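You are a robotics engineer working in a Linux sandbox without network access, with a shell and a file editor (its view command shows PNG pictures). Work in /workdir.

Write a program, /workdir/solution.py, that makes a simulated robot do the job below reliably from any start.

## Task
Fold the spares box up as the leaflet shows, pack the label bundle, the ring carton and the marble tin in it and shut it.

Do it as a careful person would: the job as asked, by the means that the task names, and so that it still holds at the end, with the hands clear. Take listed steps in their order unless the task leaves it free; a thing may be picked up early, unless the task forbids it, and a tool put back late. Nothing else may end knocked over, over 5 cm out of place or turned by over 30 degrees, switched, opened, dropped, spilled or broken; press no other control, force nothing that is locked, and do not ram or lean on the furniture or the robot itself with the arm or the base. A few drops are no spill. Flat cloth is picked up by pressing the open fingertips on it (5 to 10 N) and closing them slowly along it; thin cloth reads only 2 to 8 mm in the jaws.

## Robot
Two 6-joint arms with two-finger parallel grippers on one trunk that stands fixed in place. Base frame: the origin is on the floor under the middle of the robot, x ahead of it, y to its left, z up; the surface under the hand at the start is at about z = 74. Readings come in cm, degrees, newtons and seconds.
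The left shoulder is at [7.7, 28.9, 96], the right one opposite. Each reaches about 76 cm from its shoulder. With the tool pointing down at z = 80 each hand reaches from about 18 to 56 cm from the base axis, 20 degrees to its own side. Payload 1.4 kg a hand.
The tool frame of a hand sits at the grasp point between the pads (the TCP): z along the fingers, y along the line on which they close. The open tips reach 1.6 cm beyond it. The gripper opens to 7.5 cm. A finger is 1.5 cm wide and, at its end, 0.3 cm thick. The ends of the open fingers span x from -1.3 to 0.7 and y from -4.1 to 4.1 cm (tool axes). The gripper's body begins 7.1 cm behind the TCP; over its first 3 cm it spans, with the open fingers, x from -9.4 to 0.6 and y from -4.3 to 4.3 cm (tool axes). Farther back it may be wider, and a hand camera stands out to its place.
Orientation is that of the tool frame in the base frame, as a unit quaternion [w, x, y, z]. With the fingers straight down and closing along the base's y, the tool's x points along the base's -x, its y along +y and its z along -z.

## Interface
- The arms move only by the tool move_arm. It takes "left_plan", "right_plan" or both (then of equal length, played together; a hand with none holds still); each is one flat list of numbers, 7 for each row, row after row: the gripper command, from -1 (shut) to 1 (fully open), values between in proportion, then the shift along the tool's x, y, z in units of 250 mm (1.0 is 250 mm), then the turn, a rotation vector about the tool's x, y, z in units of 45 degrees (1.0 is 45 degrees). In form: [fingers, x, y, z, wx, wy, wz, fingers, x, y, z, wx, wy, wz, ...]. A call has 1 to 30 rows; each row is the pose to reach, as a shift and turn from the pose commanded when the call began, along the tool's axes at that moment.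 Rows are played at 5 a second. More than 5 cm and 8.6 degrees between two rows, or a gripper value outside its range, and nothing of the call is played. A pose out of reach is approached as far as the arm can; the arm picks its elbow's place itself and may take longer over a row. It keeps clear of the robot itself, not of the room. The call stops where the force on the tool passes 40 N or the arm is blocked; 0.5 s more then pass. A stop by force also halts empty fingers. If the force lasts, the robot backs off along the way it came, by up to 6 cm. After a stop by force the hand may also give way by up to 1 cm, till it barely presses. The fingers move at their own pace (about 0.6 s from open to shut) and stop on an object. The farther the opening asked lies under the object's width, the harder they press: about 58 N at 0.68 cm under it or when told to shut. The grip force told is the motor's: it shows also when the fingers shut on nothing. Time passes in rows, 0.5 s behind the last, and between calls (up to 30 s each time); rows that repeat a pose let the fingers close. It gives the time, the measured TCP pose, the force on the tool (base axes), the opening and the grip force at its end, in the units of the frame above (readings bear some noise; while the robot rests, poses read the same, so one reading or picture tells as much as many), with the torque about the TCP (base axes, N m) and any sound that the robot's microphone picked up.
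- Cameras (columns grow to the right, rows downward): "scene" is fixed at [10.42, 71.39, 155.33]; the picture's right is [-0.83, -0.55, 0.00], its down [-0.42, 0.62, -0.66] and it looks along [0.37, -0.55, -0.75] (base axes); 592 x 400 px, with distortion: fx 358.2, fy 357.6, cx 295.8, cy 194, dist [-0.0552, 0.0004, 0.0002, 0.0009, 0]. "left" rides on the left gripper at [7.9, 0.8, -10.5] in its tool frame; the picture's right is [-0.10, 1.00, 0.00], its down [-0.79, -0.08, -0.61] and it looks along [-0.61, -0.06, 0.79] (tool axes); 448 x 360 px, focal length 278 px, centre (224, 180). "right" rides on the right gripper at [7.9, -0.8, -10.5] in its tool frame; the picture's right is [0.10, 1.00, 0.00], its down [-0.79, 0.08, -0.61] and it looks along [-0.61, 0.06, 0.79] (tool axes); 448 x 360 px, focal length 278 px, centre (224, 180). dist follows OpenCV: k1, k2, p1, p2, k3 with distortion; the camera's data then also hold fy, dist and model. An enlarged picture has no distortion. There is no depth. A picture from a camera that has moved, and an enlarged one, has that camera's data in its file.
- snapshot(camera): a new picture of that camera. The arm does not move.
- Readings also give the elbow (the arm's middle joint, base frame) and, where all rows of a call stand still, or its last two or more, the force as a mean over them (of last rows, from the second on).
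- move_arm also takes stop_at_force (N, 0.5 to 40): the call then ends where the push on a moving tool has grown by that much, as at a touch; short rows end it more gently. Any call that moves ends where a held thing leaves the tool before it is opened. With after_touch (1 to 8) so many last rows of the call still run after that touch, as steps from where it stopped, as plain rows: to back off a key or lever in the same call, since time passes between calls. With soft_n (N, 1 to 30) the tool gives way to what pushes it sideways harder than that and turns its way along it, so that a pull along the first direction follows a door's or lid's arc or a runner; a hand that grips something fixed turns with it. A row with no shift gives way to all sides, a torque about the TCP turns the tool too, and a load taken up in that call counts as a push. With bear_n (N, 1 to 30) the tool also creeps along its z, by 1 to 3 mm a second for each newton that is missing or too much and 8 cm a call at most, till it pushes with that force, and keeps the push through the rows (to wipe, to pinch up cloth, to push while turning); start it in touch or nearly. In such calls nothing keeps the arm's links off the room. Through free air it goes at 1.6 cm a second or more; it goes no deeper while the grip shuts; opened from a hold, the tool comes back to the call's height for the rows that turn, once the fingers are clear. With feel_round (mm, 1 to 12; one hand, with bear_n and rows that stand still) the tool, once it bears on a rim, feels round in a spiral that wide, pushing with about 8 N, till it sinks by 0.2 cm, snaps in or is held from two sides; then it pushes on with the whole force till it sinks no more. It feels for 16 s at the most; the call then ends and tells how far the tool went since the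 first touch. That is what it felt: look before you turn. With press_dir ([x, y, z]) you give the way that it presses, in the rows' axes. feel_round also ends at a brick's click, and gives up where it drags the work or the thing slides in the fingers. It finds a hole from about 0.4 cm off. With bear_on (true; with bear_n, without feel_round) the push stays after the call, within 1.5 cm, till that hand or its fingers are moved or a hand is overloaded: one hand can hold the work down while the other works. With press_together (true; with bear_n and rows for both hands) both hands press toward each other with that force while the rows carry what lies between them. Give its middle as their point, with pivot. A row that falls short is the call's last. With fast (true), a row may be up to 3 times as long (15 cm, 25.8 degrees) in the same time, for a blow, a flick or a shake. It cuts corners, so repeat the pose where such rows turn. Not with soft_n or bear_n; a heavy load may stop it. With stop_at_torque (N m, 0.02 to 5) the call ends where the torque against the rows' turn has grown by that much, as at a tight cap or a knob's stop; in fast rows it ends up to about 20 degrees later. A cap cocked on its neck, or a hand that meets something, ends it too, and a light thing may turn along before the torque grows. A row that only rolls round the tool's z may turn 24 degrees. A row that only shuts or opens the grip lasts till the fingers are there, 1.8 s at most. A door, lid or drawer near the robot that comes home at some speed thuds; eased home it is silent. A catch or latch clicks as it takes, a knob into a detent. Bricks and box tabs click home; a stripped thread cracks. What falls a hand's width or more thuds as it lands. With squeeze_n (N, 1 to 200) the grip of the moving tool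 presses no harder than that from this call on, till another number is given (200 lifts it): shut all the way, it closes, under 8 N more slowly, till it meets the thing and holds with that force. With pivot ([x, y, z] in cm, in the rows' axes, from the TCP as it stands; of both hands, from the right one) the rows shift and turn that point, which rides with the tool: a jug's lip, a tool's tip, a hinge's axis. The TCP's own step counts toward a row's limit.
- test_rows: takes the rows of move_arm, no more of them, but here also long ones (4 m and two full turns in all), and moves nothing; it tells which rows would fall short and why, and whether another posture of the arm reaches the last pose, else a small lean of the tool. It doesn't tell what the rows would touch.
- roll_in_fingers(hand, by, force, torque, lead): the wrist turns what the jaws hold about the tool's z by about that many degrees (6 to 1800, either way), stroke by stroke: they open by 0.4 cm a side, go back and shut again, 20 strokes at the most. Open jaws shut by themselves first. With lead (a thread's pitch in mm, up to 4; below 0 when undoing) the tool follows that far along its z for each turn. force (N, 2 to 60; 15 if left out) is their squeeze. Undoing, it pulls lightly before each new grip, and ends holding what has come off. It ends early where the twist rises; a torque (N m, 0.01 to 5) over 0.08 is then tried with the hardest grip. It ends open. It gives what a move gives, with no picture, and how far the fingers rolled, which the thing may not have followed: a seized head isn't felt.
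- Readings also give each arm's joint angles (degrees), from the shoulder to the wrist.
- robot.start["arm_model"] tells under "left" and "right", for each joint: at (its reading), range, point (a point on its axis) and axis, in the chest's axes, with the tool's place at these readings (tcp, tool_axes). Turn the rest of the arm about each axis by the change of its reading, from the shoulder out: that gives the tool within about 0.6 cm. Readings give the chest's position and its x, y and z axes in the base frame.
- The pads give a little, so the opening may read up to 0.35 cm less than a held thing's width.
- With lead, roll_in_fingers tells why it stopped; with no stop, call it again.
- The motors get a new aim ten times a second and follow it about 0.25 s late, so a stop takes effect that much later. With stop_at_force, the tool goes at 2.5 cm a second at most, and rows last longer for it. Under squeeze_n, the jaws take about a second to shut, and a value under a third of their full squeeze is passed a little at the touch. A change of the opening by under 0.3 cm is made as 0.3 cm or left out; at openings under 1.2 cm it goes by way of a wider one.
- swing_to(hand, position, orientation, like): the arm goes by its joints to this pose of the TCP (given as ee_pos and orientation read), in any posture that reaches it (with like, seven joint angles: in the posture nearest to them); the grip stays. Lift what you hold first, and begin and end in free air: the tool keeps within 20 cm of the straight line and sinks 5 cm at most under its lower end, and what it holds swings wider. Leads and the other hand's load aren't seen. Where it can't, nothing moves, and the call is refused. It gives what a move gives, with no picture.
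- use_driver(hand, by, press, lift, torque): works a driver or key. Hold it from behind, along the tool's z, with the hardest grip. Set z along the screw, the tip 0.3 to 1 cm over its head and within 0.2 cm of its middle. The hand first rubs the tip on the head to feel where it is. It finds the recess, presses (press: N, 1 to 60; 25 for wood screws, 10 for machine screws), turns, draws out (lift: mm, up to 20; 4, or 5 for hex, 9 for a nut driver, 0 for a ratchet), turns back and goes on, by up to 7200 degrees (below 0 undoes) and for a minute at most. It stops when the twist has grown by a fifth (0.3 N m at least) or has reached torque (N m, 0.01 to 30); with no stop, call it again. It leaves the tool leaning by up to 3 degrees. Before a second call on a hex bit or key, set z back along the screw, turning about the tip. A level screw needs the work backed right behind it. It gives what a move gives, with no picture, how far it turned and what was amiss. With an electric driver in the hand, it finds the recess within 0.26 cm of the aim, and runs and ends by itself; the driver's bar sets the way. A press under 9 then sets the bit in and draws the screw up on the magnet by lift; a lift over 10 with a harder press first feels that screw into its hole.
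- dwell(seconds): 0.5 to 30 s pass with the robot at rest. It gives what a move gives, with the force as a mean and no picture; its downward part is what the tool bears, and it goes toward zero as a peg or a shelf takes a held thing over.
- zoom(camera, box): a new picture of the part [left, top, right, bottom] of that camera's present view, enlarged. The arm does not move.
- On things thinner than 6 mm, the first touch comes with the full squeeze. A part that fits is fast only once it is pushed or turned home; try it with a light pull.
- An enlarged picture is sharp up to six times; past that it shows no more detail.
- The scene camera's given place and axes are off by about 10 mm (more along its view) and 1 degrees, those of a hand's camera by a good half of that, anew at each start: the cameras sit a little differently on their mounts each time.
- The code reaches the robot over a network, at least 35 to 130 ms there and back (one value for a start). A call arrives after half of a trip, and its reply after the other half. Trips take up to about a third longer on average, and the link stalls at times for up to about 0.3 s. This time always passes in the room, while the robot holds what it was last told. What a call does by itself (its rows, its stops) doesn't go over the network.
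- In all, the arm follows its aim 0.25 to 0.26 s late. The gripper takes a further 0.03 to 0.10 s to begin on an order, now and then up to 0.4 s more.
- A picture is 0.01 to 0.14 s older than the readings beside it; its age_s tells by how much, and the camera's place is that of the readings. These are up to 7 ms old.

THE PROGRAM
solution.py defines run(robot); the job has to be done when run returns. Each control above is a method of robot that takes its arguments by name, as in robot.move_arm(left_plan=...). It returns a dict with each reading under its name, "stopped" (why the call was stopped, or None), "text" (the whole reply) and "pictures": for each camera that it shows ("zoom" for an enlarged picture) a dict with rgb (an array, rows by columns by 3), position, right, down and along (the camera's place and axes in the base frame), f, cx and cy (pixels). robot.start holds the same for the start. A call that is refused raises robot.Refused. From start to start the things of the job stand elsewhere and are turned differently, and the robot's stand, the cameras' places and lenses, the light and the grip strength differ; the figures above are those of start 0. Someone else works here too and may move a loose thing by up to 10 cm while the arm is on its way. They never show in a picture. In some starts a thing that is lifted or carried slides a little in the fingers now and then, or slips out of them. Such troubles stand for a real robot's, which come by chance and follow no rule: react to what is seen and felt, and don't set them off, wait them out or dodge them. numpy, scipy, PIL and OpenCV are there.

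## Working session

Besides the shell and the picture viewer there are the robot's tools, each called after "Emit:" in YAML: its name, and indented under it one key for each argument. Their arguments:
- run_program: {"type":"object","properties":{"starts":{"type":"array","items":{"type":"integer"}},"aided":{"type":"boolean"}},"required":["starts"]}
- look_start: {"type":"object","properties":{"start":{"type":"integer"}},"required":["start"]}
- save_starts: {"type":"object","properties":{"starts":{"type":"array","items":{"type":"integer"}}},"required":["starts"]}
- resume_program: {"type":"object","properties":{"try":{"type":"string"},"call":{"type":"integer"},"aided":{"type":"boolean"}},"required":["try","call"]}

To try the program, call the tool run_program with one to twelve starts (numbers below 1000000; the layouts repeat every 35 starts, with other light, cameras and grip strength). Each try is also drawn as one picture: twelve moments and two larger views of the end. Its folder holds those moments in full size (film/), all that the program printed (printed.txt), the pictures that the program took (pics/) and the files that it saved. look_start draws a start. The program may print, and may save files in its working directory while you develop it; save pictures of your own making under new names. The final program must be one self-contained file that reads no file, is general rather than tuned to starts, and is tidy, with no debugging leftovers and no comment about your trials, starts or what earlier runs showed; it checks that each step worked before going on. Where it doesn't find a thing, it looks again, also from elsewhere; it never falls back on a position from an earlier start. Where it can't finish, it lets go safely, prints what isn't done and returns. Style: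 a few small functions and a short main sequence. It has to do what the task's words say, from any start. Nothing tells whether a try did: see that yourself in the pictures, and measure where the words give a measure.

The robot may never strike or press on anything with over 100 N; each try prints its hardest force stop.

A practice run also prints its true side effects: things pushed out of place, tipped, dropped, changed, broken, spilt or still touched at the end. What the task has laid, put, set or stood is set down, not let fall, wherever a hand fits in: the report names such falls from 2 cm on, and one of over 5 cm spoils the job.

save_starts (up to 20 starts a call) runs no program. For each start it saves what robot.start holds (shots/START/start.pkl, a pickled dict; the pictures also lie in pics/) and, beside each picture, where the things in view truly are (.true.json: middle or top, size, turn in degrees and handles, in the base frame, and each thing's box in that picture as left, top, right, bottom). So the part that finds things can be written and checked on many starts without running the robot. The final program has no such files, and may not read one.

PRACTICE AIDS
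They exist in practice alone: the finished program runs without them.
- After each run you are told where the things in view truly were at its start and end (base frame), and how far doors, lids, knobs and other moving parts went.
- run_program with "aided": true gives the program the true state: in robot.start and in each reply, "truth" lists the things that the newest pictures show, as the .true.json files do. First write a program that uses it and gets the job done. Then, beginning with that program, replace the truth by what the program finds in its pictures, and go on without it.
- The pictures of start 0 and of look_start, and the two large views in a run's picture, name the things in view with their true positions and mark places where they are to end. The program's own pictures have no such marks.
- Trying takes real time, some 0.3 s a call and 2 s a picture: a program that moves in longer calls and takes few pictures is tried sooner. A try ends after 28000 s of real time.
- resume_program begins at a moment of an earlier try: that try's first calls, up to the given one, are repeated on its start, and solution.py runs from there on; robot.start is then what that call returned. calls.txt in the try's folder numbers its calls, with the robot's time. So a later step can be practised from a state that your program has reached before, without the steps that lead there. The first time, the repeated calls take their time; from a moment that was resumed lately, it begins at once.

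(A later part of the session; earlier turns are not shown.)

```bash
cd /workdir; cat parts/7_pack.py
```

```text
# ---------------------------------------------------------------- the three things

Thing = namedtuple("Thing", "name length width height tints spot")
THINGS = (Thing("label bundle", 9.2, 3.7, 1.8, [(-4.4, 6.8, -2.4), (2, 0, -2)], (0, 4.2, 180)),
          Thing("ring carton", 7.0, 4.6, 2.1, [(2.2, -3.4, 1.2), (2, -2, 0)], (4.1, -1.7, 180)),
          Thing("marble tin", 5.5, 5.5, 2.1, [(-3, 0, 3)], (-4.0, -1.9, 270)))
LOOKOUTS = ((28, -13, 96, 180, 14, 180), (44, -11, 94, 185, 6, 5), (50, -18, 97, 180, 26, 0), (38, -22, 94, 180, 0, 0),
            (28, -26, 97, 260, 14, 0), (34, -26, 97, 230, 0, 0), (30, -8, 92, 260, 10, 170), (38, -2, 90, 215, 20, 50),
            (52, -10, 90, 190, 20, 10))
CELL = 0.2
PLAN = np.dstack(np.meshgrid(np.arange(10, 86, CELL), np.arange(-40, 26, CELL), TABLE + 1))
ROSE = np.array([heading(angle) for angle in range(0, 360, 15)])
GRIP_LEAN, LIFT = 20, 7.6


def stances(thing):
    """The thing as it lies flat and, unless it is round, as it lies on its side."""
    return [thing, thing._replace(width=thing.height, height=thing.width)][:1 + (thing.length > thing.width)]


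def outline(thing, margin=0.0):
    """Points round a thing's foot, in its own frame."""
    half = np.array([thing.length, thing.width, 0]) / 2 + (margin, margin, 0)
    return ROSE * half if thing.length == thing.width else ROSE / abs(ROSE).max(1, keepdims=True) * half


def from_above(picture, image):
    """An image that goes with a hand's picture, as a plan of the table."""
    return sample(np.float32(image), pixels(picture, picture["camera"].inv(PLAN)))


def find_thing(picture, thing, tolerance):
    """The frame on the table of the patch in the picture that has the thing's colour and outline; None if there is none."""
    light = np.log(blurred(picture["rgb"], 0.7) + 8)
    tinted = from_above(picture, np.all(light @ np.transpose(thing.tints) > 1, -1) * picture["clear"]) > 0.5
    count, patches = cv2.connectedComponents(np.uint8(blurred(tinted, 5) > 0.12))
    eye, body, found = picture["camera"].t, np.r_[outline(thing), outline(thing) + thing.height * UP], [(tolerance, None)]

    def extent(place):
        rays = on_table(*place)(body) - eye
        return ((eye + rays * (TABLE + 1 - eye[2]) / rays[:, 2:]) @ ROSE.T).max(0)

    for patch in range(1, count):
        cells = PLAN[(patches == patch) & tinted]
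        if 0.3 < len(cells) * CELL ** 2 / (thing.length * max(thing.width, thing.height)) < 2.5:
            seen = np.percentile(cells @ ROSE.T, 99.8, axis=0) + CELL
            for yaw in (20, 65, 110, 155):
                fit = least_squares(lambda place: extent(place) - seen, (*cells.mean(0)[:2], yaw), x_scale=(1, 1, 15))
                found.append((np.sqrt(np.mean(fit.fun ** 2)), on_table(*fit.x)))
    return min(found, key=lambda item: item[0])[1]


def look_for(bench, thing):
    """Find a thing with the right hand's camera, from one lookout after another; gives its place and the picture."""
    for stance, view in product(stances(thing), LOOKOUTS):
        bench.move(bench.right, way(np.array(view[:3]), pointing(*view[3:]), step=3.5), squeeze_n=200)
        picture = bench.look(bench.right)
        place = find_thing(picture, stance, 0.7)
        if place:
            return place, picture
    raise Stuck(f"the {thing.name} wasn't found")


def look_closely(bench, thing, place, R):
    """Hang the open hand over a thing; gives its stance and its exact place."""
    bench.move(bench.right, way(place.t + 3 * UP - 8 * R[:, 2], R, step=3))
    picture = bench.look(bench.right)
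    for stance in stances(thing):
        seen = find_thing(picture, stance, 0.55)
        if seen and np.linalg.norm(seen.t - place.t) < 4:
            return stance, seen
    raise Stuck(f"the {thing.name} isn't where it was seen")


def grip_for(arm, thing, place, least=2):
    """The handiest orientation in which the arm can take a thing at this place and lift it; None if there is none."""
    def ease(R):
        tools = [way(place.t + rise * UP, R).tool for rise in (0, LIFT)]
        room = min(leeway(arm.side, chain(arm.side, arm.joints_at(tool))[0]) for tool in tools)
        return min(room, 16) - 100 * arm.crowding(tools[0]) - 2 * R[1, 0]

    rolls = np.arange(180, 300, 15) if thing.length == thing.width else place.yaw + np.array([0, 180])
    best = max((pointing(roll, GRIP_LEAN, roll + 180) for roll in rolls), key=ease)
    return best if ease(best) + 2 * best[1, 0] > least else None


def room_on_table(picture, thing, place):
    """A plan of how far each spot is from anything seen on the table, apart from this thing."""
    light, seen = from_above(picture, np.log(blurred(picture["rgb"], 1.5) + 8)), from_above(picture, picture["clear"]) > 0.9
    odd = light - np.median(light[seen & (abs(PLAN[..., 1] + 14) < 8)], axis=0)
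    taken = seen & (abs(odd @ np.transpose([(6, -6, 0), (0, 6, -6), (0, 1.3, 0)])).max(-1) > 1)
    taken &= np.any(abs(place.inv(PLAN)[..., :2]) > (thing.length / 2 + 2, thing.width / 2 + 2), -1)
    return cv2.distanceTransform(np.uint8(blurred(taken, 2) < 0.6), cv2.DIST_L2, 3) * CELL


def lies_well(bench, thing, place, needed, margin=0.0):
    """Whether the thing is off the spots that the box needs, and can be gripped."""
    return not needed(place(outline(thing, margin))) and grip_for(bench.right, thing, place, 12 + 4 * margin) is not None


def free_place(bench, thing, place, picture, needed):
    """The nearest place on the bare table where the thing lies well."""
    room, corners = room_on_table(picture, thing, place), place(outline(thing))
    shifts = np.array([(x, y, 0) for x in range(-20, 15) for y in range(-18, 15)])
    shifts = shifts[np.all((place.t + shifts)[:, :2] > (min(place.t[0], 33) - 0.1, min(place.t[1], -17) - 0.1), 1)]
    shifts = shifts[np.linalg.norm(shifts, axis=1) > 2.9]
    there, halfway = (sample(room, (corners + share * shifts[:, None] - PLAN[0, 0]) / CELL).min(1) for share in (1, 0.5))
    costs = np.linalg.norm(shifts, axis=1) - 5 * np.minimum(there, 2.5) - 8 * np.minimum(halfway, 1)
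    targets = (Frame(t=shift) @ place for shift in shifts[np.argsort(costs)])
    return next((target for target in targets if lies_well(bench, thing, target, needed, 0.8)), place)


def drag(bench, thing, place, target):
    """Draw a thing over the table under the shut fingers."""
    def posture(arm, point):
        return turn((0, np.interp(point[0], (22, 29), (20, 0)), 0)) @ reaching(arm, point, 275, margin=12)

    thing, place = look_closely(bench, thing, place, posture(bench.right, place.t + 2 * UP))
    spot = place.R.T @ heading(bearing(place.t - SHOULDER["right"])) * 0.9 + thing.height * UP
    slide(bench, {bench.right: spot}, place, Frame(place.R, target.t), posture, 5)


def make_room(bench, thing, needed):
    """Draw a thing to where it lies well, unless it does already; gives its place and the picture of it."""
    for attempt in range(4):
        place, picture = look_for(bench, thing)
        if lies_well(bench, thing, place, needed):
            return place, picture
        drag(bench, thing, place, free_place(bench, thing, place, picture, needed))
    raise Stuck(f"the {thing.name} couldn't be drawn clear")


def pick(bench, thing, place):
    """Grip a thing gently, across its width; tells whether the fingers got down on both sides of it."""
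    arm = bench.right
    thing, place = look_closely(bench, thing, place, grip_for(arm, thing, place))
    R, width = grip_for(arm, thing, place), min(thing.width + 2.9, OPEN)
    if R is None:
        return False
    above = way(place.t + (thing.height + 3.5) * UP, R, width)
    bench.move(arm, above, way(place.t + (thing.height + 1.2) * UP, R, width, step=0.9))
    aim = place.t + (place.t - arm.tip()) * (1, 1, 0)
    for height, highest in ((thing.height - 1.1, thing.height - 0.6), (0.1, 1.1)):
        bench.move(arm, *[way(aim + height * UP, R, width, push=-1.5 * UP, step=0.9)] * 2)
        if arm.tip()[2] > TABLE + highest:
            bench.move(arm, above)
            return False
    bench.move(arm, way(place.t, R, width))
    bench.grip(arm, 10)
    if abs(arm.width - thing.width) > 0.8:
        raise Stuck(f"the {thing.name} isn't in the fingers")
    return True


def put(bench, thing):
    """Carry the gripped thing over the wall, set it down on the box's floor and let it go."""
    arm, (x, y, roll) = bench.right, thing.spot
    spot, R = bench.box(x, y, CARD), bench.box.R @ pointing(roll, GRIP_LEAN, roll + 180)
    bench.move(arm, Way(Frame(t=LIFT * UP) @ arm.goal.tool, 0, step=1.6), way(spot + 7.2 * UP, R, 0, step=2))
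    bench.move(arm, way(spot + 1.5 * UP, R, 0, step=1.2), *[way(spot, R, 0, push=-2 * UP, step=0.5)] * 3)
    width = arm.width + 1.3
    bench.move(arm, *[way(spot, R, width)] * 4, way(spot + 3 * UP, R, width, step=1), way(spot + 9 * UP, R, width), squeeze_n=200)


def is_packed(bench, thing):
    """Look into the box, and tell whether the thing lies there."""
    bench.move(bench.right, way(bench.box(-3, -2, 11), bench.box.R @ pointing(195), step=3))
    picture = bench.look(bench.right)
    places = [(stance, find_thing(picture, stance, 0.7)) for stance in stances(thing)]
    return any(place and np.all(abs(bench.box.inv(place(outline(stance)))[:, :2] - (0, 0.6)) < (9.2, 7.0)) for stance, place in places)


def pack(bench, thing):
    def needed(points):
        return within(bench.box.inv(points), 2.5)[0].any() and not within(bench.box.inv(points))[0].all()

    park(bench, bench.left)
    place, picture = make_room(bench, thing, needed)
    if pick(bench, thing, place):
        put(bench, thing)
    else:
        drag(bench, thing, place, free_place(bench, thing, place, picture, needed))
```

```bash
cd /workdir; cat parts/1_geo.py parts/3_ctl.py
```

```text
"""Fold the spares box as its leaflet shows, pack the three things in it and shut it.

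Lengths are in cm, angles in degrees, forces in N. The box frame has its origin under the middle
of the box's floor, x across the box and y toward the lid.
"""
from collections import namedtuple
from contextlib import suppress
from functools import partial
from itertools import product

import cv2
import numpy as np
from scipy.optimize import least_squares
from scipy.spatial.transform import Rotation

TABLE = 74.0
UP = np.array([0.0, 0.0, 1.0])


class Stuck(Exception):
    """A step of the job could not be done."""


# ---------------------------------------------------------------- frames

def turn(vector):
    """The rotation matrix of a rotation vector."""
    return Rotation.from_rotvec(np.radians(vector)).as_matrix()


def turned(matrix):
    """The rotation vector of a rotation matrix."""
    return np.degrees(Rotation.from_matrix(matrix).as_rotvec())


def heading(angle):
    return np.array([np.cos(np.radians(angle)), np.sin(np.radians(angle)), 0.0])


def bearing(vector):
    return np.degrees(np.arctan2(vector[1], vector[0]))


def wrap(angle):
    return (angle + 180) % 360 - 180


class Frame:
    """A rigid motion; call it to map points."""

    def __init__(self, R=np.eye(3), t=(0, 0, 0)):
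        self.R, self.t = np.asarray(R, float), np.asarray(t, float)

    def __call__(self, *point):
        return np.asarray(point[0] if len(point) == 1 else point, float) @ self.R.T + self.t

    def __matmul__(self, other):
        return Frame(self.R @ other.R, self(other.t))

    @property
    def inv(self):
        return Frame(self.R.T, -self.R.T @ self.t)

    @property
    def yaw(self):
        return bearing(self.R[:, 0])

    def toward(self, other, share):
        return Frame(self.R @ turn(share * turned(self.R.T @ other.R)), self.t + share * (other.t - self.t))


def on_table(x, y, yaw):
    return Frame(turn(yaw * UP), (x, y, TABLE))


def pointing(roll, lean=0.0, toward=0.0):
    """Fingers down with the tool's x along the bearing roll, their tips then swung toward a bearing."""
    return turn(lean * heading(toward - 90)) @ turn(roll * UP) @ np.diag([1.0, -1.0, -1.0])


# ---------------------------------------------------------------- the arms' geometry

SHOULDER = {"left": np.array([6.0, 30.0, 96.0]), "right": np.array([6.0, -30.0, 96.0])}
UPPER_ARM, FOREARM, WRIST, CRANK = 26.4, 25.22, 7.39, 13.76
HAND = np.array([4.43, 0.0, 16.63])
LOWEST = np.array([-140, -88, 22, -88, -88, -118])
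HIGHEST = np.array([140, 118, 175, 88, 88, 118])
HAND_CORNERS = np.array([(x, s * y, z) for s in (-1, 1) for x, y, z in (
    (0.6, 4, 1.6), (0.6, 6.2, -4), (-9.2, 6.2, -4), (-9.2, 6.2, -7), (0.6, 6.2, -7), (9.5, 2, -10.5))])
CHEST = (16.6, 88)


def joints_for(side, tool):
    """The joint angles that give a tool frame; a place out of reach gives a straight arm."""
    wrist = tool(-HAND) - SHOULDER[side]
    swing = bearing(wrist)
    out, along = heading(swing), tool.R[:, 2]
    pitch = np.arctan2(along @ out, along[2]) % (2 * np.pi)
    r, z = wrist @ out - 2.0 - WRIST * np.sin(pitch), wrist[2] - WRIST * np.cos(pitch)
    elbow = np.arccos(np.clip((r * r + z * z - UPPER_ARM ** 2 - FOREARM ** 2) / (2 * UPPER_ARM * FOREARM), -1, 1))
    lift = np.arctan2(r, z) - np.arctan2(FOREARM * np.sin(elbow), UPPER_ARM + FOREARM * np.cos(elbow))
    normal = out * np.cos(pitch) - UP * np.sin(pitch)
    roll = np.arctan2(np.cross(normal, tool.R[:, 0]) @ along, normal @ tool.R[:, 0])
    tilt = np.arcsin(np.clip(along @ heading(swing + 90), -1, 1))
    return np.degrees([0, lift, elbow, pitch - lift - elbow, tilt, roll]) + [swing, 0, CRANK, -CRANK, 0, 0]


def chain(side, joints):
    """The tool frame at these joint angles, each joint's axis and a point on it."""
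    out, across = heading(joints[0]), heading(joints[0] + 90)
    pitch, (tilt, roll) = sum(joints[1:4]), np.radians(joints[4:])

    def way(angle):
        return out * np.sin(np.radians(angle)) + UP * np.cos(np.radians(angle))

    links = [SHOULDER[side], 2.0 * out, UPPER_ARM * way(joints[1]), FOREARM * way(joints[1] + joints[2] - CRANK),
             WRIST * way(pitch), np.zeros(3)]
    points, normal = np.cumsum(links, axis=0), way(pitch + 90)
    z = way(pitch) * np.cos(tilt) + across * np.sin(tilt)
    x = normal * np.cos(roll) + np.cross(z, normal) * np.sin(roll)
    R = np.column_stack([x, np.cross(z, x), z])
    return Frame(R, points[-1] + R @ HAND), np.array([UP, across, across, across, -normal, z]), points


def leeway(side, tool):
    """How far the joints stay from their limits at this tool frame."""
    joints = joints_for(side, tool)
    return min(np.min(joints - LOWEST), np.min(HIGHEST - joints))


def clear_of_chest(tool):
    """The tool frame, moved forward as far as the robot needs to keep the hand off its chest."""
    corners = tool(HAND_CORNERS)
    return Frame(t=(np.max(CHEST[0] - corners[corners[:, 2] < CHEST[1], 0], initial=0), 0, 0)) @ tool


# ---------------------------------------------------------------- moving the arms

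OPEN = 7.5
TIP = 1.6
MOST_GIVE = 11.8
STIFFNESS = np.array([80.0, 80.0, 80.0, 12.0, 10.0, 10.0])
FLAW_SPREAD = np.array([2, 2, 2, 3.5, 3, 3] + [0.7] * 3 + [0.6] * 3 + [1.2, 1.2, 0.5, 0.4])
Way = namedtuple("Way", "tool width push step", defaults=[np.zeros(3), 1.0])


def way(point, R, width=OPEN, finger=0, push=(0, 0, 0), step=2.5):
    """A waypoint with a fingertip (finger -1 or 1 along the tool's y; 0 for their middle) at a point.

    There the hand is to push with the given force; it gets there in rows of step cm.
    """
    return Way(Frame(R, point - R @ (0, finger * width / 2, TIP)), width, np.asarray(push, float), step)


def pose_in(reply, side):
    w, x, y, z = reply[side + "_orientation"]
    return Frame(Rotation.from_quat([x, y, z, w]).as_matrix(), reply[side + "_ee_pos"])


def outreach(joints):
    return (UPPER_ARM * np.sin(np.radians(joints[1])) + FOREARM * np.sin(np.radians(joints[1] + joints[2] - CRANK))) / 40


def bent(joints, flaws):
    """How far the true joint angles lie from their readings."""
    return flaws[:6] + np.eye(6)[1] * (0.9 + flaws[15]) * outreach(joints)


def true_tool(side, joints, flaws):
    return Frame(t=flaws[12:15]) @ chain(side, joints + bent(joints, flaws))[0]


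class Arm:
    """One arm: its readings, its commanded pose and the flaws that set the true hand apart from the readings.

    The flaws are six joint offsets, the camera's shift and turn on its mount, the arm's shift and its sag.
    """

    def __init__(self, side, start):
        self.side, self.flaws, self.slack = side, np.zeros(len(FLAW_SPREAD)), np.zeros(6)
        self.mount = pose_in(start, side).inv @ stated_camera(start["pictures"][side])
        self.read(start)
        self.restart()

    def read(self, reply):
        self.joints = joints_for(self.side, pose_in(reply, self.side))
        self.width, self.force = reply[self.side + "_gripper_width"], np.array(reply[self.side + "_force"])
        self.holding = reply[self.side + "_grasp_force"] > 2.5 and self.width > 0.12

    def restart(self):
        """Take the present pose as the commanded one."""
        self.command = chain(self.side, self.joints)[0]
        self.goal = Way(self.tool, self.width, np.zeros(3), 1.0)

    @property
    def tool(self):
        return true_tool(self.side, self.joints, self.flaws)

    @property
    def camera(self):
        return self.tool @ nudged(self.mount, self.flaws[6:12])

    def tip(self, finger=0):
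        return self.tool(0, finger * self.width / 2, TIP)

    def joints_at(self, tool):
        """The joints' readings when the hand truly is at this tool frame."""
        joints = joints_for(self.side, Frame(t=-self.flaws[12:15]) @ tool)
        return joints - bent(joints, self.flaws)

    def crowding(self, tool):
        """By how much the robot would keep the hand from this tool frame, for fear of its chest."""
        read = chain(self.side, self.joints_at(tool))[0]
        return clear_of_chest(read).t[0] - read.t[0]

    def unwound(self, route):
        """The route with a waypoint halfway through each big turn, so that the wrist goes the way round that it can."""
        ways = []
        for start, goal in zip([self.goal, *route], route):
            if np.linalg.norm(turned(start.tool.R.T @ goal.tool.R)) > 100:
                halfway = chain(self.side, (joints_for(self.side, start.tool) + joints_for(self.side, goal.tool)) / 2)[0]
                ways.append(goal._replace(tool=Frame(halfway.R, (start.tool.t + goal.tool.t) / 2)))
            ways.append(goal)
        return ways

    def counts(self, route):
        """The number of rows for each leg of a route."""
        legs = [(start.tool.inv @ goal.tool, goal.step) for start, goal in zip([self.goal, *route], route)]
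        return [int(max(np.linalg.norm(leg.t), np.linalg.norm(turned(leg.R)) / 2.7) / step) + 1 for leg, step in legs]

    def rows(self, route, counts):
        """Commanded poses that lead along the route, with the joints' friction and give allowed for."""
        rows, reached = [(self.command, self.goal.width)], self.joints
        for goal, count in zip(route, counts):
            start, self.goal = self.goal, goal
            for share in np.arange(1, count + 1) / count:
                joints = self.joints_at(start.tool.toward(goal.tool, share))
                self.slack, reached = np.clip(self.slack + (joints - reached) / 0.2, -1, 1), joints
                tool, axes, points = chain(self.side, joints)
                torques = np.cross(axes, tool(0, 0, TIP) - points) @ (start.push + share * (goal.push - start.push)) / 100
                friction = np.array([0.25, 0.3 + 1.1 * outreach(joints), 0.75, 0.8, 0.8, 0.9])
                give = np.degrees(torques / STIFFNESS)
                give *= MOST_GIVE / max(MOST_GIVE, *abs(give), np.linalg.norm(chain(self.side, joints + give)[0].t - tool.t))
                aim = joints + self.slack * friction + give
                aim, last = clear_of_chest(chain(self.side, np.clip(aim, LOWEST + 1, HIGHEST - 1))[0]), rows[-1][0]
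                parts = int(max(np.linalg.norm(aim.t - last.t) / 4.9, np.linalg.norm(turned(last.R.T @ aim.R)) / 8.5)) + 1
                rows += [(last.toward(aim, k / parts), start.width + share * (goal.width - start.width))
                         for k in range(1, parts + 1)]
        return rows[1:]

    def plan(self, rows):
        numbers = []
        for pose, width in rows:
            step = self.command.inv @ pose
            numbers += [np.clip(2 * width / OPEN - 1, -1, 1), *step.t / 25, *turned(step.R) / 45]
        self.command = rows[-1][0]
        return [float(number) for number in numbers]


class Bench:
    """The robot, with what is known of the box: its place and its hinge angles."""

    def __init__(self, robot):
        self.robot, self.box, self.angles, self.locked, self.clicks, self.stopped = robot, None, {}, (), 0, None
        self.left, self.right = Arm("left", robot.start), Arm("right", robot.start)

    def take(self, reply):
        for arm in (self.left, self.right):
            arm.read(reply)
        self.clicks += reply["text"].count("click")
        return reply

    def move(self, arm, *route, **options):
        return self.move_both({arm: arm.unwound(route)}, **options)

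    def move_both(self, routes, in_step=False, **options):
        counts = {arm: arm.counts(route) for arm, route in routes.items()}
        rows = {arm: arm.rows(route, np.max(list(counts.values()), 0) if in_step else counts[arm])
                for arm, route in routes.items()}
        count = max(map(len, rows.values()))
        for first in range(0, count, 30):
            plans = {arm.side + "_plan": arm.plan((own + own[-1:] * count)[first:min(first + 30, count)])
                     for arm, own in rows.items()}
            reply = self.take(self.robot.move_arm(**plans, **options))
            if reply["stopped"] or "short by" in reply["text"]:
                for arm in (self.left, self.right):
                    arm.restart()
                self.stopped = reply["stopped"] or ("the arms would meet" if "other arm" in reply["text"] else "a pose was out of reach")
                raise Stuck(self.stopped)

    def work(self, routes):
        """Move the hands in step with card between their fingers; if the card gives way and so ends the call, go on."""
        goals = {arm: [routes.get(arm, [arm.goal])[-1]] * 3 for arm in (self.left, self.right)}
        for attempt in (routes, goals, goals):
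            try:
                return self.move_both(attempt, in_step=True)
            except Stuck as why:
                if "held thing" not in str(why):
                    raise
        raise Stuck("the card keeps leaving the fingers")

    def grip(self, arm, squeeze):
        """Shut the fingers with this force, and wait till they have met something or each other."""
        for attempt in range(4):
            self.move(arm, *[arm.goal._replace(width=0)] * 6, squeeze_n=squeeze)
            if arm.holding or arm.width < 0.12:
                break

    def release(self, arm, by=2.5):
        self.move(arm, *[Way(arm.tool, min(arm.width + by, OPEN))] * 4)

    def lift_clear(self, arm, aside):
        """Open a hand that may hold something, and take it up and by so much toward its own side."""
        if 0.12 < arm.width < OPEN - 0.3:
            with suppress(Stuck):
                self.release(arm, OPEN)
        shift = (0, aside * np.sign(SHOULDER[arm.side][1]), max(TABLE + 12 - arm.tip()[2], 0))
        with suppress(Stuck):
            self.move(arm, Way(Frame(t=shift) @ arm.tool, arm.width, step=1.2 + aside / 2))

    def recover(self):
        """After a stop the robot's aim is known only roughly: lift the hands, a shut one last, and give it a new one."""
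        if self.stopped:
            arms = sorted((self.left, self.right), key=lambda arm: -arm.width)
            for aside in (0, 4, 7):
                if self.stopped:
                    self.stopped = None
                    for arm in arms:
                        self.lift_clear(arm, aside)
            for arm in arms:
                arm.restart()
                x, y, z, w = Rotation.from_matrix(arm.command.R).as_quat()
                with suppress(self.robot.Refused):
                    self.take(self.robot.swing_to(hand=arm.side, position=arm.command.t.tolist(), orientation=[w, x, y, z]))

    def wait(self, seconds):
        return self.take(self.robot.dwell(seconds=seconds))

    def picture(self, camera):
        return self.robot.snapshot(camera=camera)["pictures"][camera]

    def look(self, arm):
        """A picture from a hand's camera, with that camera's true frame and the part that the hand leaves clear."""
        picture = self.picture(arm.side)
        return dict(picture, camera=arm.camera, clear=past_fingers(picture, arm.tool.inv @ arm.camera, arm.width))
```

```bash
cd /workdir; cat parts/4_cal.py parts/8_job.py
```

```text
# ---------------------------------------------------------------- finding the blank and gauging the arms

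FINGERTIPS = np.array([[0.55, -3.97, 1.4], [0.55, 3.97, 1.4]])
PARKED = {"left": (31, 39, 91), "right": (31, -34, 91)}
GAUGE_VIEWS = {
    "left": [(50, 22, 81, 165, 30, -100), (33, 32, 81, 140, 35, 110), (31, 35, 84, 100, 25, -40), (31, 7, 84, 85, 30, -70),
             (32, -2, 84, 125, 25, 40), (30, 15, 81, 200, 35, -140), (35, 18, 81, 245, 25, 60), (44, 35, 87, 270, 15, 110)],
    "right": [(49, -16, 88, 245, 25, 100), (42, 1, 82, 295, 25, 130), (30, -5, 80, 320, 35, 110), (29, -8, 83, 275, 25, 70),
              (36, -13, 83, 225, 25, 60), (34, 2, 82, 240, 30, 0), (40, 14, 80, 220, 30, 100), (31, 9, 85, 155, 10, 40)],
}


def park(bench, *arms):
    """Take the hands up and then back to their own sides."""
    routes = {}
    for arm in arms:
        tool, place = arm.goal.tool, np.array(PARKED[arm.side])
        routes[arm] = [way(np.r_[tool(0, 0, TIP)[:2], max(tool.t[2], 86)], tool.R, arm.goal.width),
                       way(place, pointing(bearing(place - SHOULDER[arm.side]) + 180), step=3)]
    bench.move_both(routes)


def sight(bench, arm, picture, sweep):
    """Where the picture of the flat blank puts the arm's camera in the box frame, and how firmly; None if unclear."""
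    rough, frames = aim_camera(picture, bench.box.inv @ arm.camera, sweep), folded({})
    x, information, matched = fit_edges(picture, lambda x: (nudged(rough, x), frames), [2] * 3 + [4] * 3, (14, 8, 5, 3, 3))
    if len(matched) < 60:
        return None
    doubt = np.linalg.inv(information + 1e-3 * np.eye(6)) + np.diag([0.08] * 3 + [0.15] * 3) ** 2
    return arm.joints, nudged(rough, x), np.linalg.cholesky(np.linalg.inv(doubt)).T


def solve_flaws(bench, arm, sights, pictures, box_spread):
    """Fit the arm's flaws and the box's place to these sights; gives the number of sights that agree."""
    tips = fingertip_pixels(pictures) if len(pictures) > 5 else None
    spread = np.r_[FLAW_SPREAD, box_spread * np.array([1, 1, 2])]

    def box_at(x):
        return on_table(*(bench.box.t[:2] + x[16:18]), bench.box.yaw + x[18])

    def misses(x):
        mount, parts = nudged(arm.mount, x[6:12]), []
        for joints, seen, weight in sights:
            camera = box_at(x).inv @ true_tool(arm.side, joints, x) @ mount
            parts.append(weight @ np.r_[camera.t - seen.t, turned(camera.R @ seen.R.T)])
        if tips is not None:
            parts.append(1.5 * (pixels(pictures[0], mount.inv(FINGERTIPS)) - tips).ravel())
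        return np.concatenate(parts + [x / spread])

    x = np.r_[arm.flaws, 0, 0, 0]
    for loss in ("soft_l1", "cauchy"):
        x = least_squares(misses, x, loss=loss, f_scale=1.5, x_scale=spread, ftol=1e-3).x
    agreeing = np.sum(np.abs(misses(x)[:6 * len(sights)]).reshape(-1, 6).max(1) < 8)
    arm.flaws, bench.box = x[:16], box_at(x)
    arm.goal = arm.goal._replace(tool=arm.tool)
    return agreeing


def gauge(bench, arm, box_spread):
    """Look at the flat blank from many sides to learn where the hand truly is; tells whether enough views agree."""
    sights, pictures, agreeing = [], [], 0
    for view in GAUGE_VIEWS[arm.side]:
        bench.move(arm, way(np.array(view[:3]), pointing(*view[3:])))
        pictures.append(bench.look(arm))
        seen = sight(bench, arm, pictures[-1], 10 if len(sights) < 3 else 5)
        if seen:
            sights.append(seen)
            agreeing = solve_flaws(bench, arm, sights, pictures, box_spread)
    park(bench, arm)
    return agreeing >= 5


def reaching(arm, point, roll=None, toward=None, least=0, margin=22):
    """An orientation with the least lean at which the arm reaches the point in comfort."""
    outward = bearing(point - SHOULDER[arm.side])
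    for lean in range(least, 50, 3):
        R = pointing(outward + 180 if roll is None else roll, lean, outward if toward is None else toward)
        if joints_for(arm.side, Frame(t=-arm.flaws[12:15]) @ way(point, R).tool)[2] > LOWEST[2] + margin:
            break
    return R


def view_blank(bench, arm, box_spread=2.5):
    """Look down on the flat blank; tells whether it lies about where expected."""
    point = bench.box(-3, 9, 17) if arm.side == "left" else bench.box(-3, -15, 15)
    point[0] = max(point[0], 31)
    bench.move(arm, way(point, reaching(arm, point, margin=35), step=3))
    picture = bench.look(arm)
    seen = sight(bench, arm, picture, 10)
    return seen is not None and solve_flaws(bench, arm, [seen], [picture], box_spread) == 1


def find_blank(bench):
    pictures = bench.robot.start["pictures"]
    for attempt in range(3):
        guesses = [search_blank(picture, stated_camera(picture)) for picture in pictures.values()]
        for bench.box, score in sorted(guesses, key=lambda guess: -guess[1]):
            if score > 0.3 and abs(bench.box.yaw) < 70 and view_blank(bench, bench.left):
                return
        bench.move(bench.left, way(np.array([34 + 5 * attempt, 26 - 12 * attempt, 96]), pointing(180)))
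        pictures = {camera: bench.picture(camera) for camera in ("scene", "left")}
    raise Stuck("the box's blank wasn't found")


def slide(bench, spots, start, target, posture=reaching, press=7):
    """Slide something from one frame to another under the shut fingers, which press on spots of it (its own frame)."""
    places = [start.toward(target, share) for share in np.linspace(0, 1, 6)]

    def at(arm, place, height, push=(0, 0, 0), step=1.0):
        return way(place(spots[arm]) + height * UP, posture(arm, place(spots[arm]) + 4 * UP), 0, 0, push, step)

    bench.move_both({arm: [at(arm, start, 7, step=3), at(arm, start, 2, step=2), at(arm, start, 0, -4 * UP, 0.7)] for arm in spots})
    routes = {}
    for arm, spot in spots.items():
        level, shift = arm.tip()[2] - start(spot)[2], target(spot) - start(spot)
        push = press * (0.6 * shift / max(np.linalg.norm(shift), 1.0) - UP)
        routes[arm] = [at(arm, start, level, -press * UP)] + [at(arm, place, level, push) for place in places + places[-1:] * 2]
    bench.move_both(routes, in_step=True)
    bench.move_both({arm: [Way(arm.tool, 0, -2 * UP, 1), Way(Frame(t=8 * UP) @ arm.tool, 0, np.zeros(3), 2)] for arm in spots})


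def lay_out(bench, target):
    """Bring the flat blank to where both hands can work on it."""
    for attempt in range(4):
        if np.linalg.norm((bench.box.t - target.t) * (1, 0.5, 0)) < 0.8 and abs(bench.box.yaw - target.yaw) < 2.5:
            return
        slide(bench, {arm: (np.clip(1.2 * (32 - bench.box(0, y, 0)[0]), 0, 7.5), y, 0)
                      for arm, y in ((bench.left, 18), (bench.right, -16.3))}, bench.box, target)
        bench.box = target
        park(bench, bench.right)
        if not view_blank(bench, bench.left):
            raise Stuck("the blank was lost from sight")


# ---------------------------------------------------------------- the job

def retreat(bench):
    """Let go and take both hands clear, whatever has happened."""
    for attempt in range(3):
        try:
            bench.recover()
            return let_go(bench, bench.left, bench.right, height=12)
        except (Stuck, bench.robot.Refused) as why:
            print("While taking the hands clear:", why)


def tried(bench, step, *arguments):
    """Run a step and tell whether it ran through; if not, the hands are taken clear."""
    try:
        step(*arguments)
        bench.recover()
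        return True
    except Stuck as why:
        print("A step was broken off:", why)
        retreat(bench)
        return False


def achieve(bench, what, done, step, expected={}, place=None, tries=4):
    """Repeat a step, with the box at a place and a look at it after each time, till it is seen to be done."""
    for attempt in range(tries):
        if done():
            return
        if place:
            tried(bench, line_up, bench, place)
        guess = expected if tried(bench, step, bench) else {name: bent_by(bench, name) for name in expected}
        if not any(tried(bench, survey, bench, guess) for look in range(2)):
            raise Stuck("the box was lost from sight")
    if not done():
        raise Stuck(f"couldn't {what}")


def crease(bench, name, fold, least, end, expected, place):
    """Fold a panel so far that it stays at the angle least or more; each time a little farther."""
    def step(bench):
        nonlocal end
        rest = bent_by(bench, name)
        end = min(end + (least + 3 - rest) * 1.5 * (rest > least - 20), 178)
        fold(bench, name, end)

    try:
        achieve(bench, f"fold the {name if isinstance(name, str) else name[0]}", lambda: bent_by(bench, name) >= least, step, expected, place, 5)
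    except Stuck:
        if bent_by(bench, name) < 0.85 * least:
            raise


def line_up(bench, target):
    """Slide the box to where the next step needs it, unless it lies there."""
    def step(bench):
        spots = {bench.left: (0, 24, 0), bench.right: (0, 0 if bent_by(bench, "front", "top", "inner") > 15 else -12, 0)}
        slide(bench, spots, bench.box, target)
        bench.box = target
        let_go(bench, bench.left, bench.right)

    achieve(bench, "slide the box into place", lambda: np.linalg.norm((bench.box.t - target.t) * (1, 0.5, 0)) < 1.3
            and abs(bench.box.yaw - target.yaw) < 4.5, step, tries=3)


TRAY_PLACE, LID_PLACE = on_table(37.5, 14.6, 1), on_table(37.2, 3, 0)


def set_up(bench):
    """Find the blank, clear the table for it, lay it out between the hands and gauge them on it."""
    def needed(points):
        return any(within(bench.box.toward(TRAY_PLACE, share).inv(points), margin).any()
                   for share, margin in ((0, 0), (0.33, 0.8), (0.67, 0.8), (1, 2.8)))

    find_blank(bench)
    park(bench, bench.left)
    gauge(bench, bench.right, 2.5)
    for thing in reversed(THINGS):
        tried(bench, make_room, bench, thing, needed)
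    park(bench, bench.right)
    view_blank(bench, bench.left, 0.5)
    lay_out(bench, TRAY_PLACE)
    if not (gauge(bench, bench.left, 2.5) and gauge(bench, bench.right, 0.01)):
        raise Stuck("the hands' cameras don't make out the blank")
    survey(bench)


def near_side_place(bench):
    """The tray's place, or one as much farther out as the left hand needs to get behind the near side."""
    behind = Frame(t=(-3, 0, 0)) @ TRAY_PLACE @ bench.box.inv @ side_lever(bench, ("side", -1)).at(-6.5, 0).tool
    return Frame(t=(max(bench.left.crowding(behind) - 2, 0), 0, 0)) @ TRAY_PLACE


def fold_sides(bench):
    for s, place in ((-1, near_side_place(bench)), (1, TRAY_PLACE)):
        crease(bench, ("side", s), fold_side, 80, 154 + 2 * s, {("ear", s, 1): -15, ("ear", s, -1): -15, ("side", s): 84}, place)


def fold_ears(bench):
    for e, fold, least, end in ((1, fold_back_ear, 84, 166), (-1, fold_front_ear, 78, 158)):
        for s in (-1, 1):
            crease(bench, ("ear", s, e), fold, least, end, {("ear", s, e): least + 6}, TRAY_PLACE)


def fold_front(bench):
    achieve(bench, "crease the front wall", lambda: bent_by(bench, "front") > 17 and bent_by(bench, "top", "inner") > 40,
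            crease_front, dict(front=28, top=56), TRAY_PLACE, 6)
    rolled = dict(front=90, top=88, inner=92)
    achieve(bench, "roll the inner wall in till its tabs click", lambda: bench.clicks >= 2, roll_front, rolled, TRAY_PLACE, 6)
    tried(bench, press_rim, bench)
    bench.angles.update(rolled)
    bench.locked = [*rolled, *[name for s in (-1, 1) for name in (("side", s), ("ear", s, -1))]]
    bench.angles.update({name: 90 for name in bench.locked[3:]})
    survey(bench)


def fold_lid(bench):
    line_up(bench, LID_PLACE)
    for wing in (("wing", -1), ("wing", 1)):
        if wing[1] > 0 or table_under_near_wing(bench):
            tried(bench, achieve, bench, "loosen a wing", lambda: bent_by(bench, wing) > 8, partial(loosen_wing, s=wing[1]),
                  {wing: 18}, LID_PLACE, 3)
        crease(bench, wing, fold_lid_panel, 87, 174, {wing: 95}, LID_PLACE)
    crease(bench, "flap", fold_lid_panel, 42, 98, dict(flap=55), LID_PLACE)
    achieve(bench, "raise the lid", lambda: bent_by(bench, "back", "lid") > 22, raise_lid, dict(back=33, lid=0))


def pack_things(bench):
    for thing in THINGS:
        achieve(bench, f"pack the {thing.name}", partial(is_packed, bench, thing), partial(pack, thing=thing), tries=6)


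def shut_box(bench):
    tucked = {"flap": 86, ("wing", -1): 95, ("wing", 1): 95}
    achieve(bench, "shut the lid", lambda: bent_by(bench, "back", "lid") > 172, shut_lid, {"back": 88, "lid": 93, **tucked})
    if any(bent_by(bench, name) < angle - 15 for name, angle in tucked.items()):
        raise Stuck("a wing or the flap has stayed outside")


STEPS = {"lay the blank out": set_up, "stand the sides up": fold_sides, "fold the ears in": fold_ears,
         "roll the front wall over": fold_front, "fold the lid up": fold_lid, "pack the three things": pack_things,
         "shut the box": shut_box}


def run(robot):
    bench, open_steps = Bench(robot), list(STEPS)
    try:
        for what, step in STEPS.items():
            step(bench)
            open_steps.remove(what)
    except (Stuck, robot.Refused) as why:
        print(f"Stopped: {why}. Not done: {', '.join(open_steps)}.")
        retreat(bench)
    tried(bench, park, bench, bench.left, bench.right)
```

```bash
cd /workdir; for s in 23 24 27; do ls runs/130_start$s | head; ls runs/130_start$s/pics | wc -l; cat runs/130_start$s/printed.txt; done; head -c 1500 runs/130_start27/calls.txt; echo; tail -n 30 runs/130_start27/calls.txt | cut -c1-200
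```

```text
calls.txt
film
film.png
pics
printed.txt
solution.py
288
A step was broken off: stopped in row 4 (right hand): the force on the tool passed its limit at 46 N (the readings are from after the stop); the commanded pose is now the measured one
A step was broken off: couldn't slide the box into place
A step was broken off: couldn't slide the box into place
A step was broken off: a pose was out of reach
A step was broken off: couldn't slide the box into place
A step was broken off: couldn't slide the box into place
calls.txt
film
film.png
pics
printed.txt
solution.py
238
A step was broken off: the marble tin isn't where it was seen
A step was broken off: the marble tin isn't where it was seen
A step was broken off: the marble tin isn't where it was seen
A step was broken off: the marble tin isn't where it was seen
A step was broken off: the marble tin isn't where it was seen
A step was broken off: the marble tin isn't where it was seen
A step was broken off: the marble tin isn't where it was seen
Stopped: couldn't pack the marble tin. Not done: pack the three things, shut the box.
calls.txt
film
film.png
pics
printed.txt
solution.py
230
A step was broken off: a pose was out of reach
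A step was broken off: a pose was out of reach
A step was broken off: a pose was out of reach
A step was broken off: a pose was out of reach
A step was broken off: a pose was out of reach
Stopped: couldn't pack the ring carton. Not done: pack the three things, shut the box.
1 3.6 s move_arm
2 3.8 s snapshot
3 6.1 s move_arm
4 9.0 s move_arm
5 9.1 s snapshot
6 11.5 s move_arm
7 11.7 s snapshot
8 13.8 s move_arm
9 13.9 s snapshot
10 16.4 s move_arm
11 16.5 s snapshot
12 19.0 s move_arm
13 19.1 s snapshot
14 21.5 s move_arm
15 21.6 s snapshot
16 24.6 s move_arm
17 24.7 s snapshot
18 27.9 s move_arm
19 28.0 s snapshot
20 32.2 s move_arm
21 34.3 s move_arm
22 34.4 s snapshot
23 37.8 s move_arm
24 37.9 s snapshot
25 40.0 s move_arm
26 42.4 s move_arm
27 44.3 s move_arm
28 49.5 s move_arm
29 49.6 s snapshot
30 50.5 s move_arm
31 50.7 s snapshot
32 51.6 s move_arm
33 51.7 s snapshot
34 53.4 s move_arm
35 53.5 s snapshot
36 56.2 s move_arm
37 58.4 s move_arm
38 58.5 s snapshot
39 63.0 s move_arm
40 66.4 s move_arm
41 68.2 s move_arm
42 71.7 s move_arm
43 73.3 s move_arm
44 73.5 s snapshot
45 77.9 s move_arm
46 80.3 s move_arm
47 82.2 s move_arm
48 85.6 s move_arm
49 87.3 s move_arm
50 87.4 s snapshot
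51 91.8 s move_arm
52 94.3 s move_arm
53 96.1 s move_arm
54 99.6 s move_arm
55 101.2 s move_arm
56 101.3 s snapshot
57 103.7 s move_arm
58 103.8 s snapshot
59 106.8 s move_arm
60 106.9 s snapshot
61 110.0 s move_arm
62 110.1 s snapshot
63 113.2 s move_arm
64 113.3 s snapshot
65 116.1 s move_arm
66 116.3 s snapshot
67 120.0 s move_arm
68 120.2 s snapshot
69 123.6 s move_arm
70 123.8 s snapshot
71 126.6 s move_arm
72 126.7 s snapshot
73 129.7 s move_arm
74 132.7 s move_arm
75 132.9 s snapshot
76 135.5 s move_arm
77 135.6 s snapshot
78 137.7 s move_arm
79 137.8
441 1048.2 s move_arm
442 1049.0 s move_arm
443 1051.2 s move_arm
444 1052.1 s swing_to
445 1052.9 s swing_to
446 1054.6 s move_arm
447 1058.6 s move_arm
448 1058.8 s snapshot
449 1058.9 s snapshot
450 1063.2 s move_arm
451 1063.3 s snapshot
452 1066.8 s move_arm
453 1068.8 s move_arm
454 1069.1 s snapshot
455 1071.4 s move_arm
456 1071.5 s snapshot
457 1073.5 s move_arm
458 1074.3 s move_arm
459 1075.2 s move_arm
460 1077.4 s move_arm
461 1078.2 s swing_to
462 1079.1 s swing_to
463 1080.7 s move_arm
464 1084.6 s move_arm
465 1084.7 s snapshot
466 1084.8 s snapshot
467 1088.9 s move_arm
468 1089.0 s snapshot
469 1091.7 s move_arm
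470 1095.4 s move_arm
```

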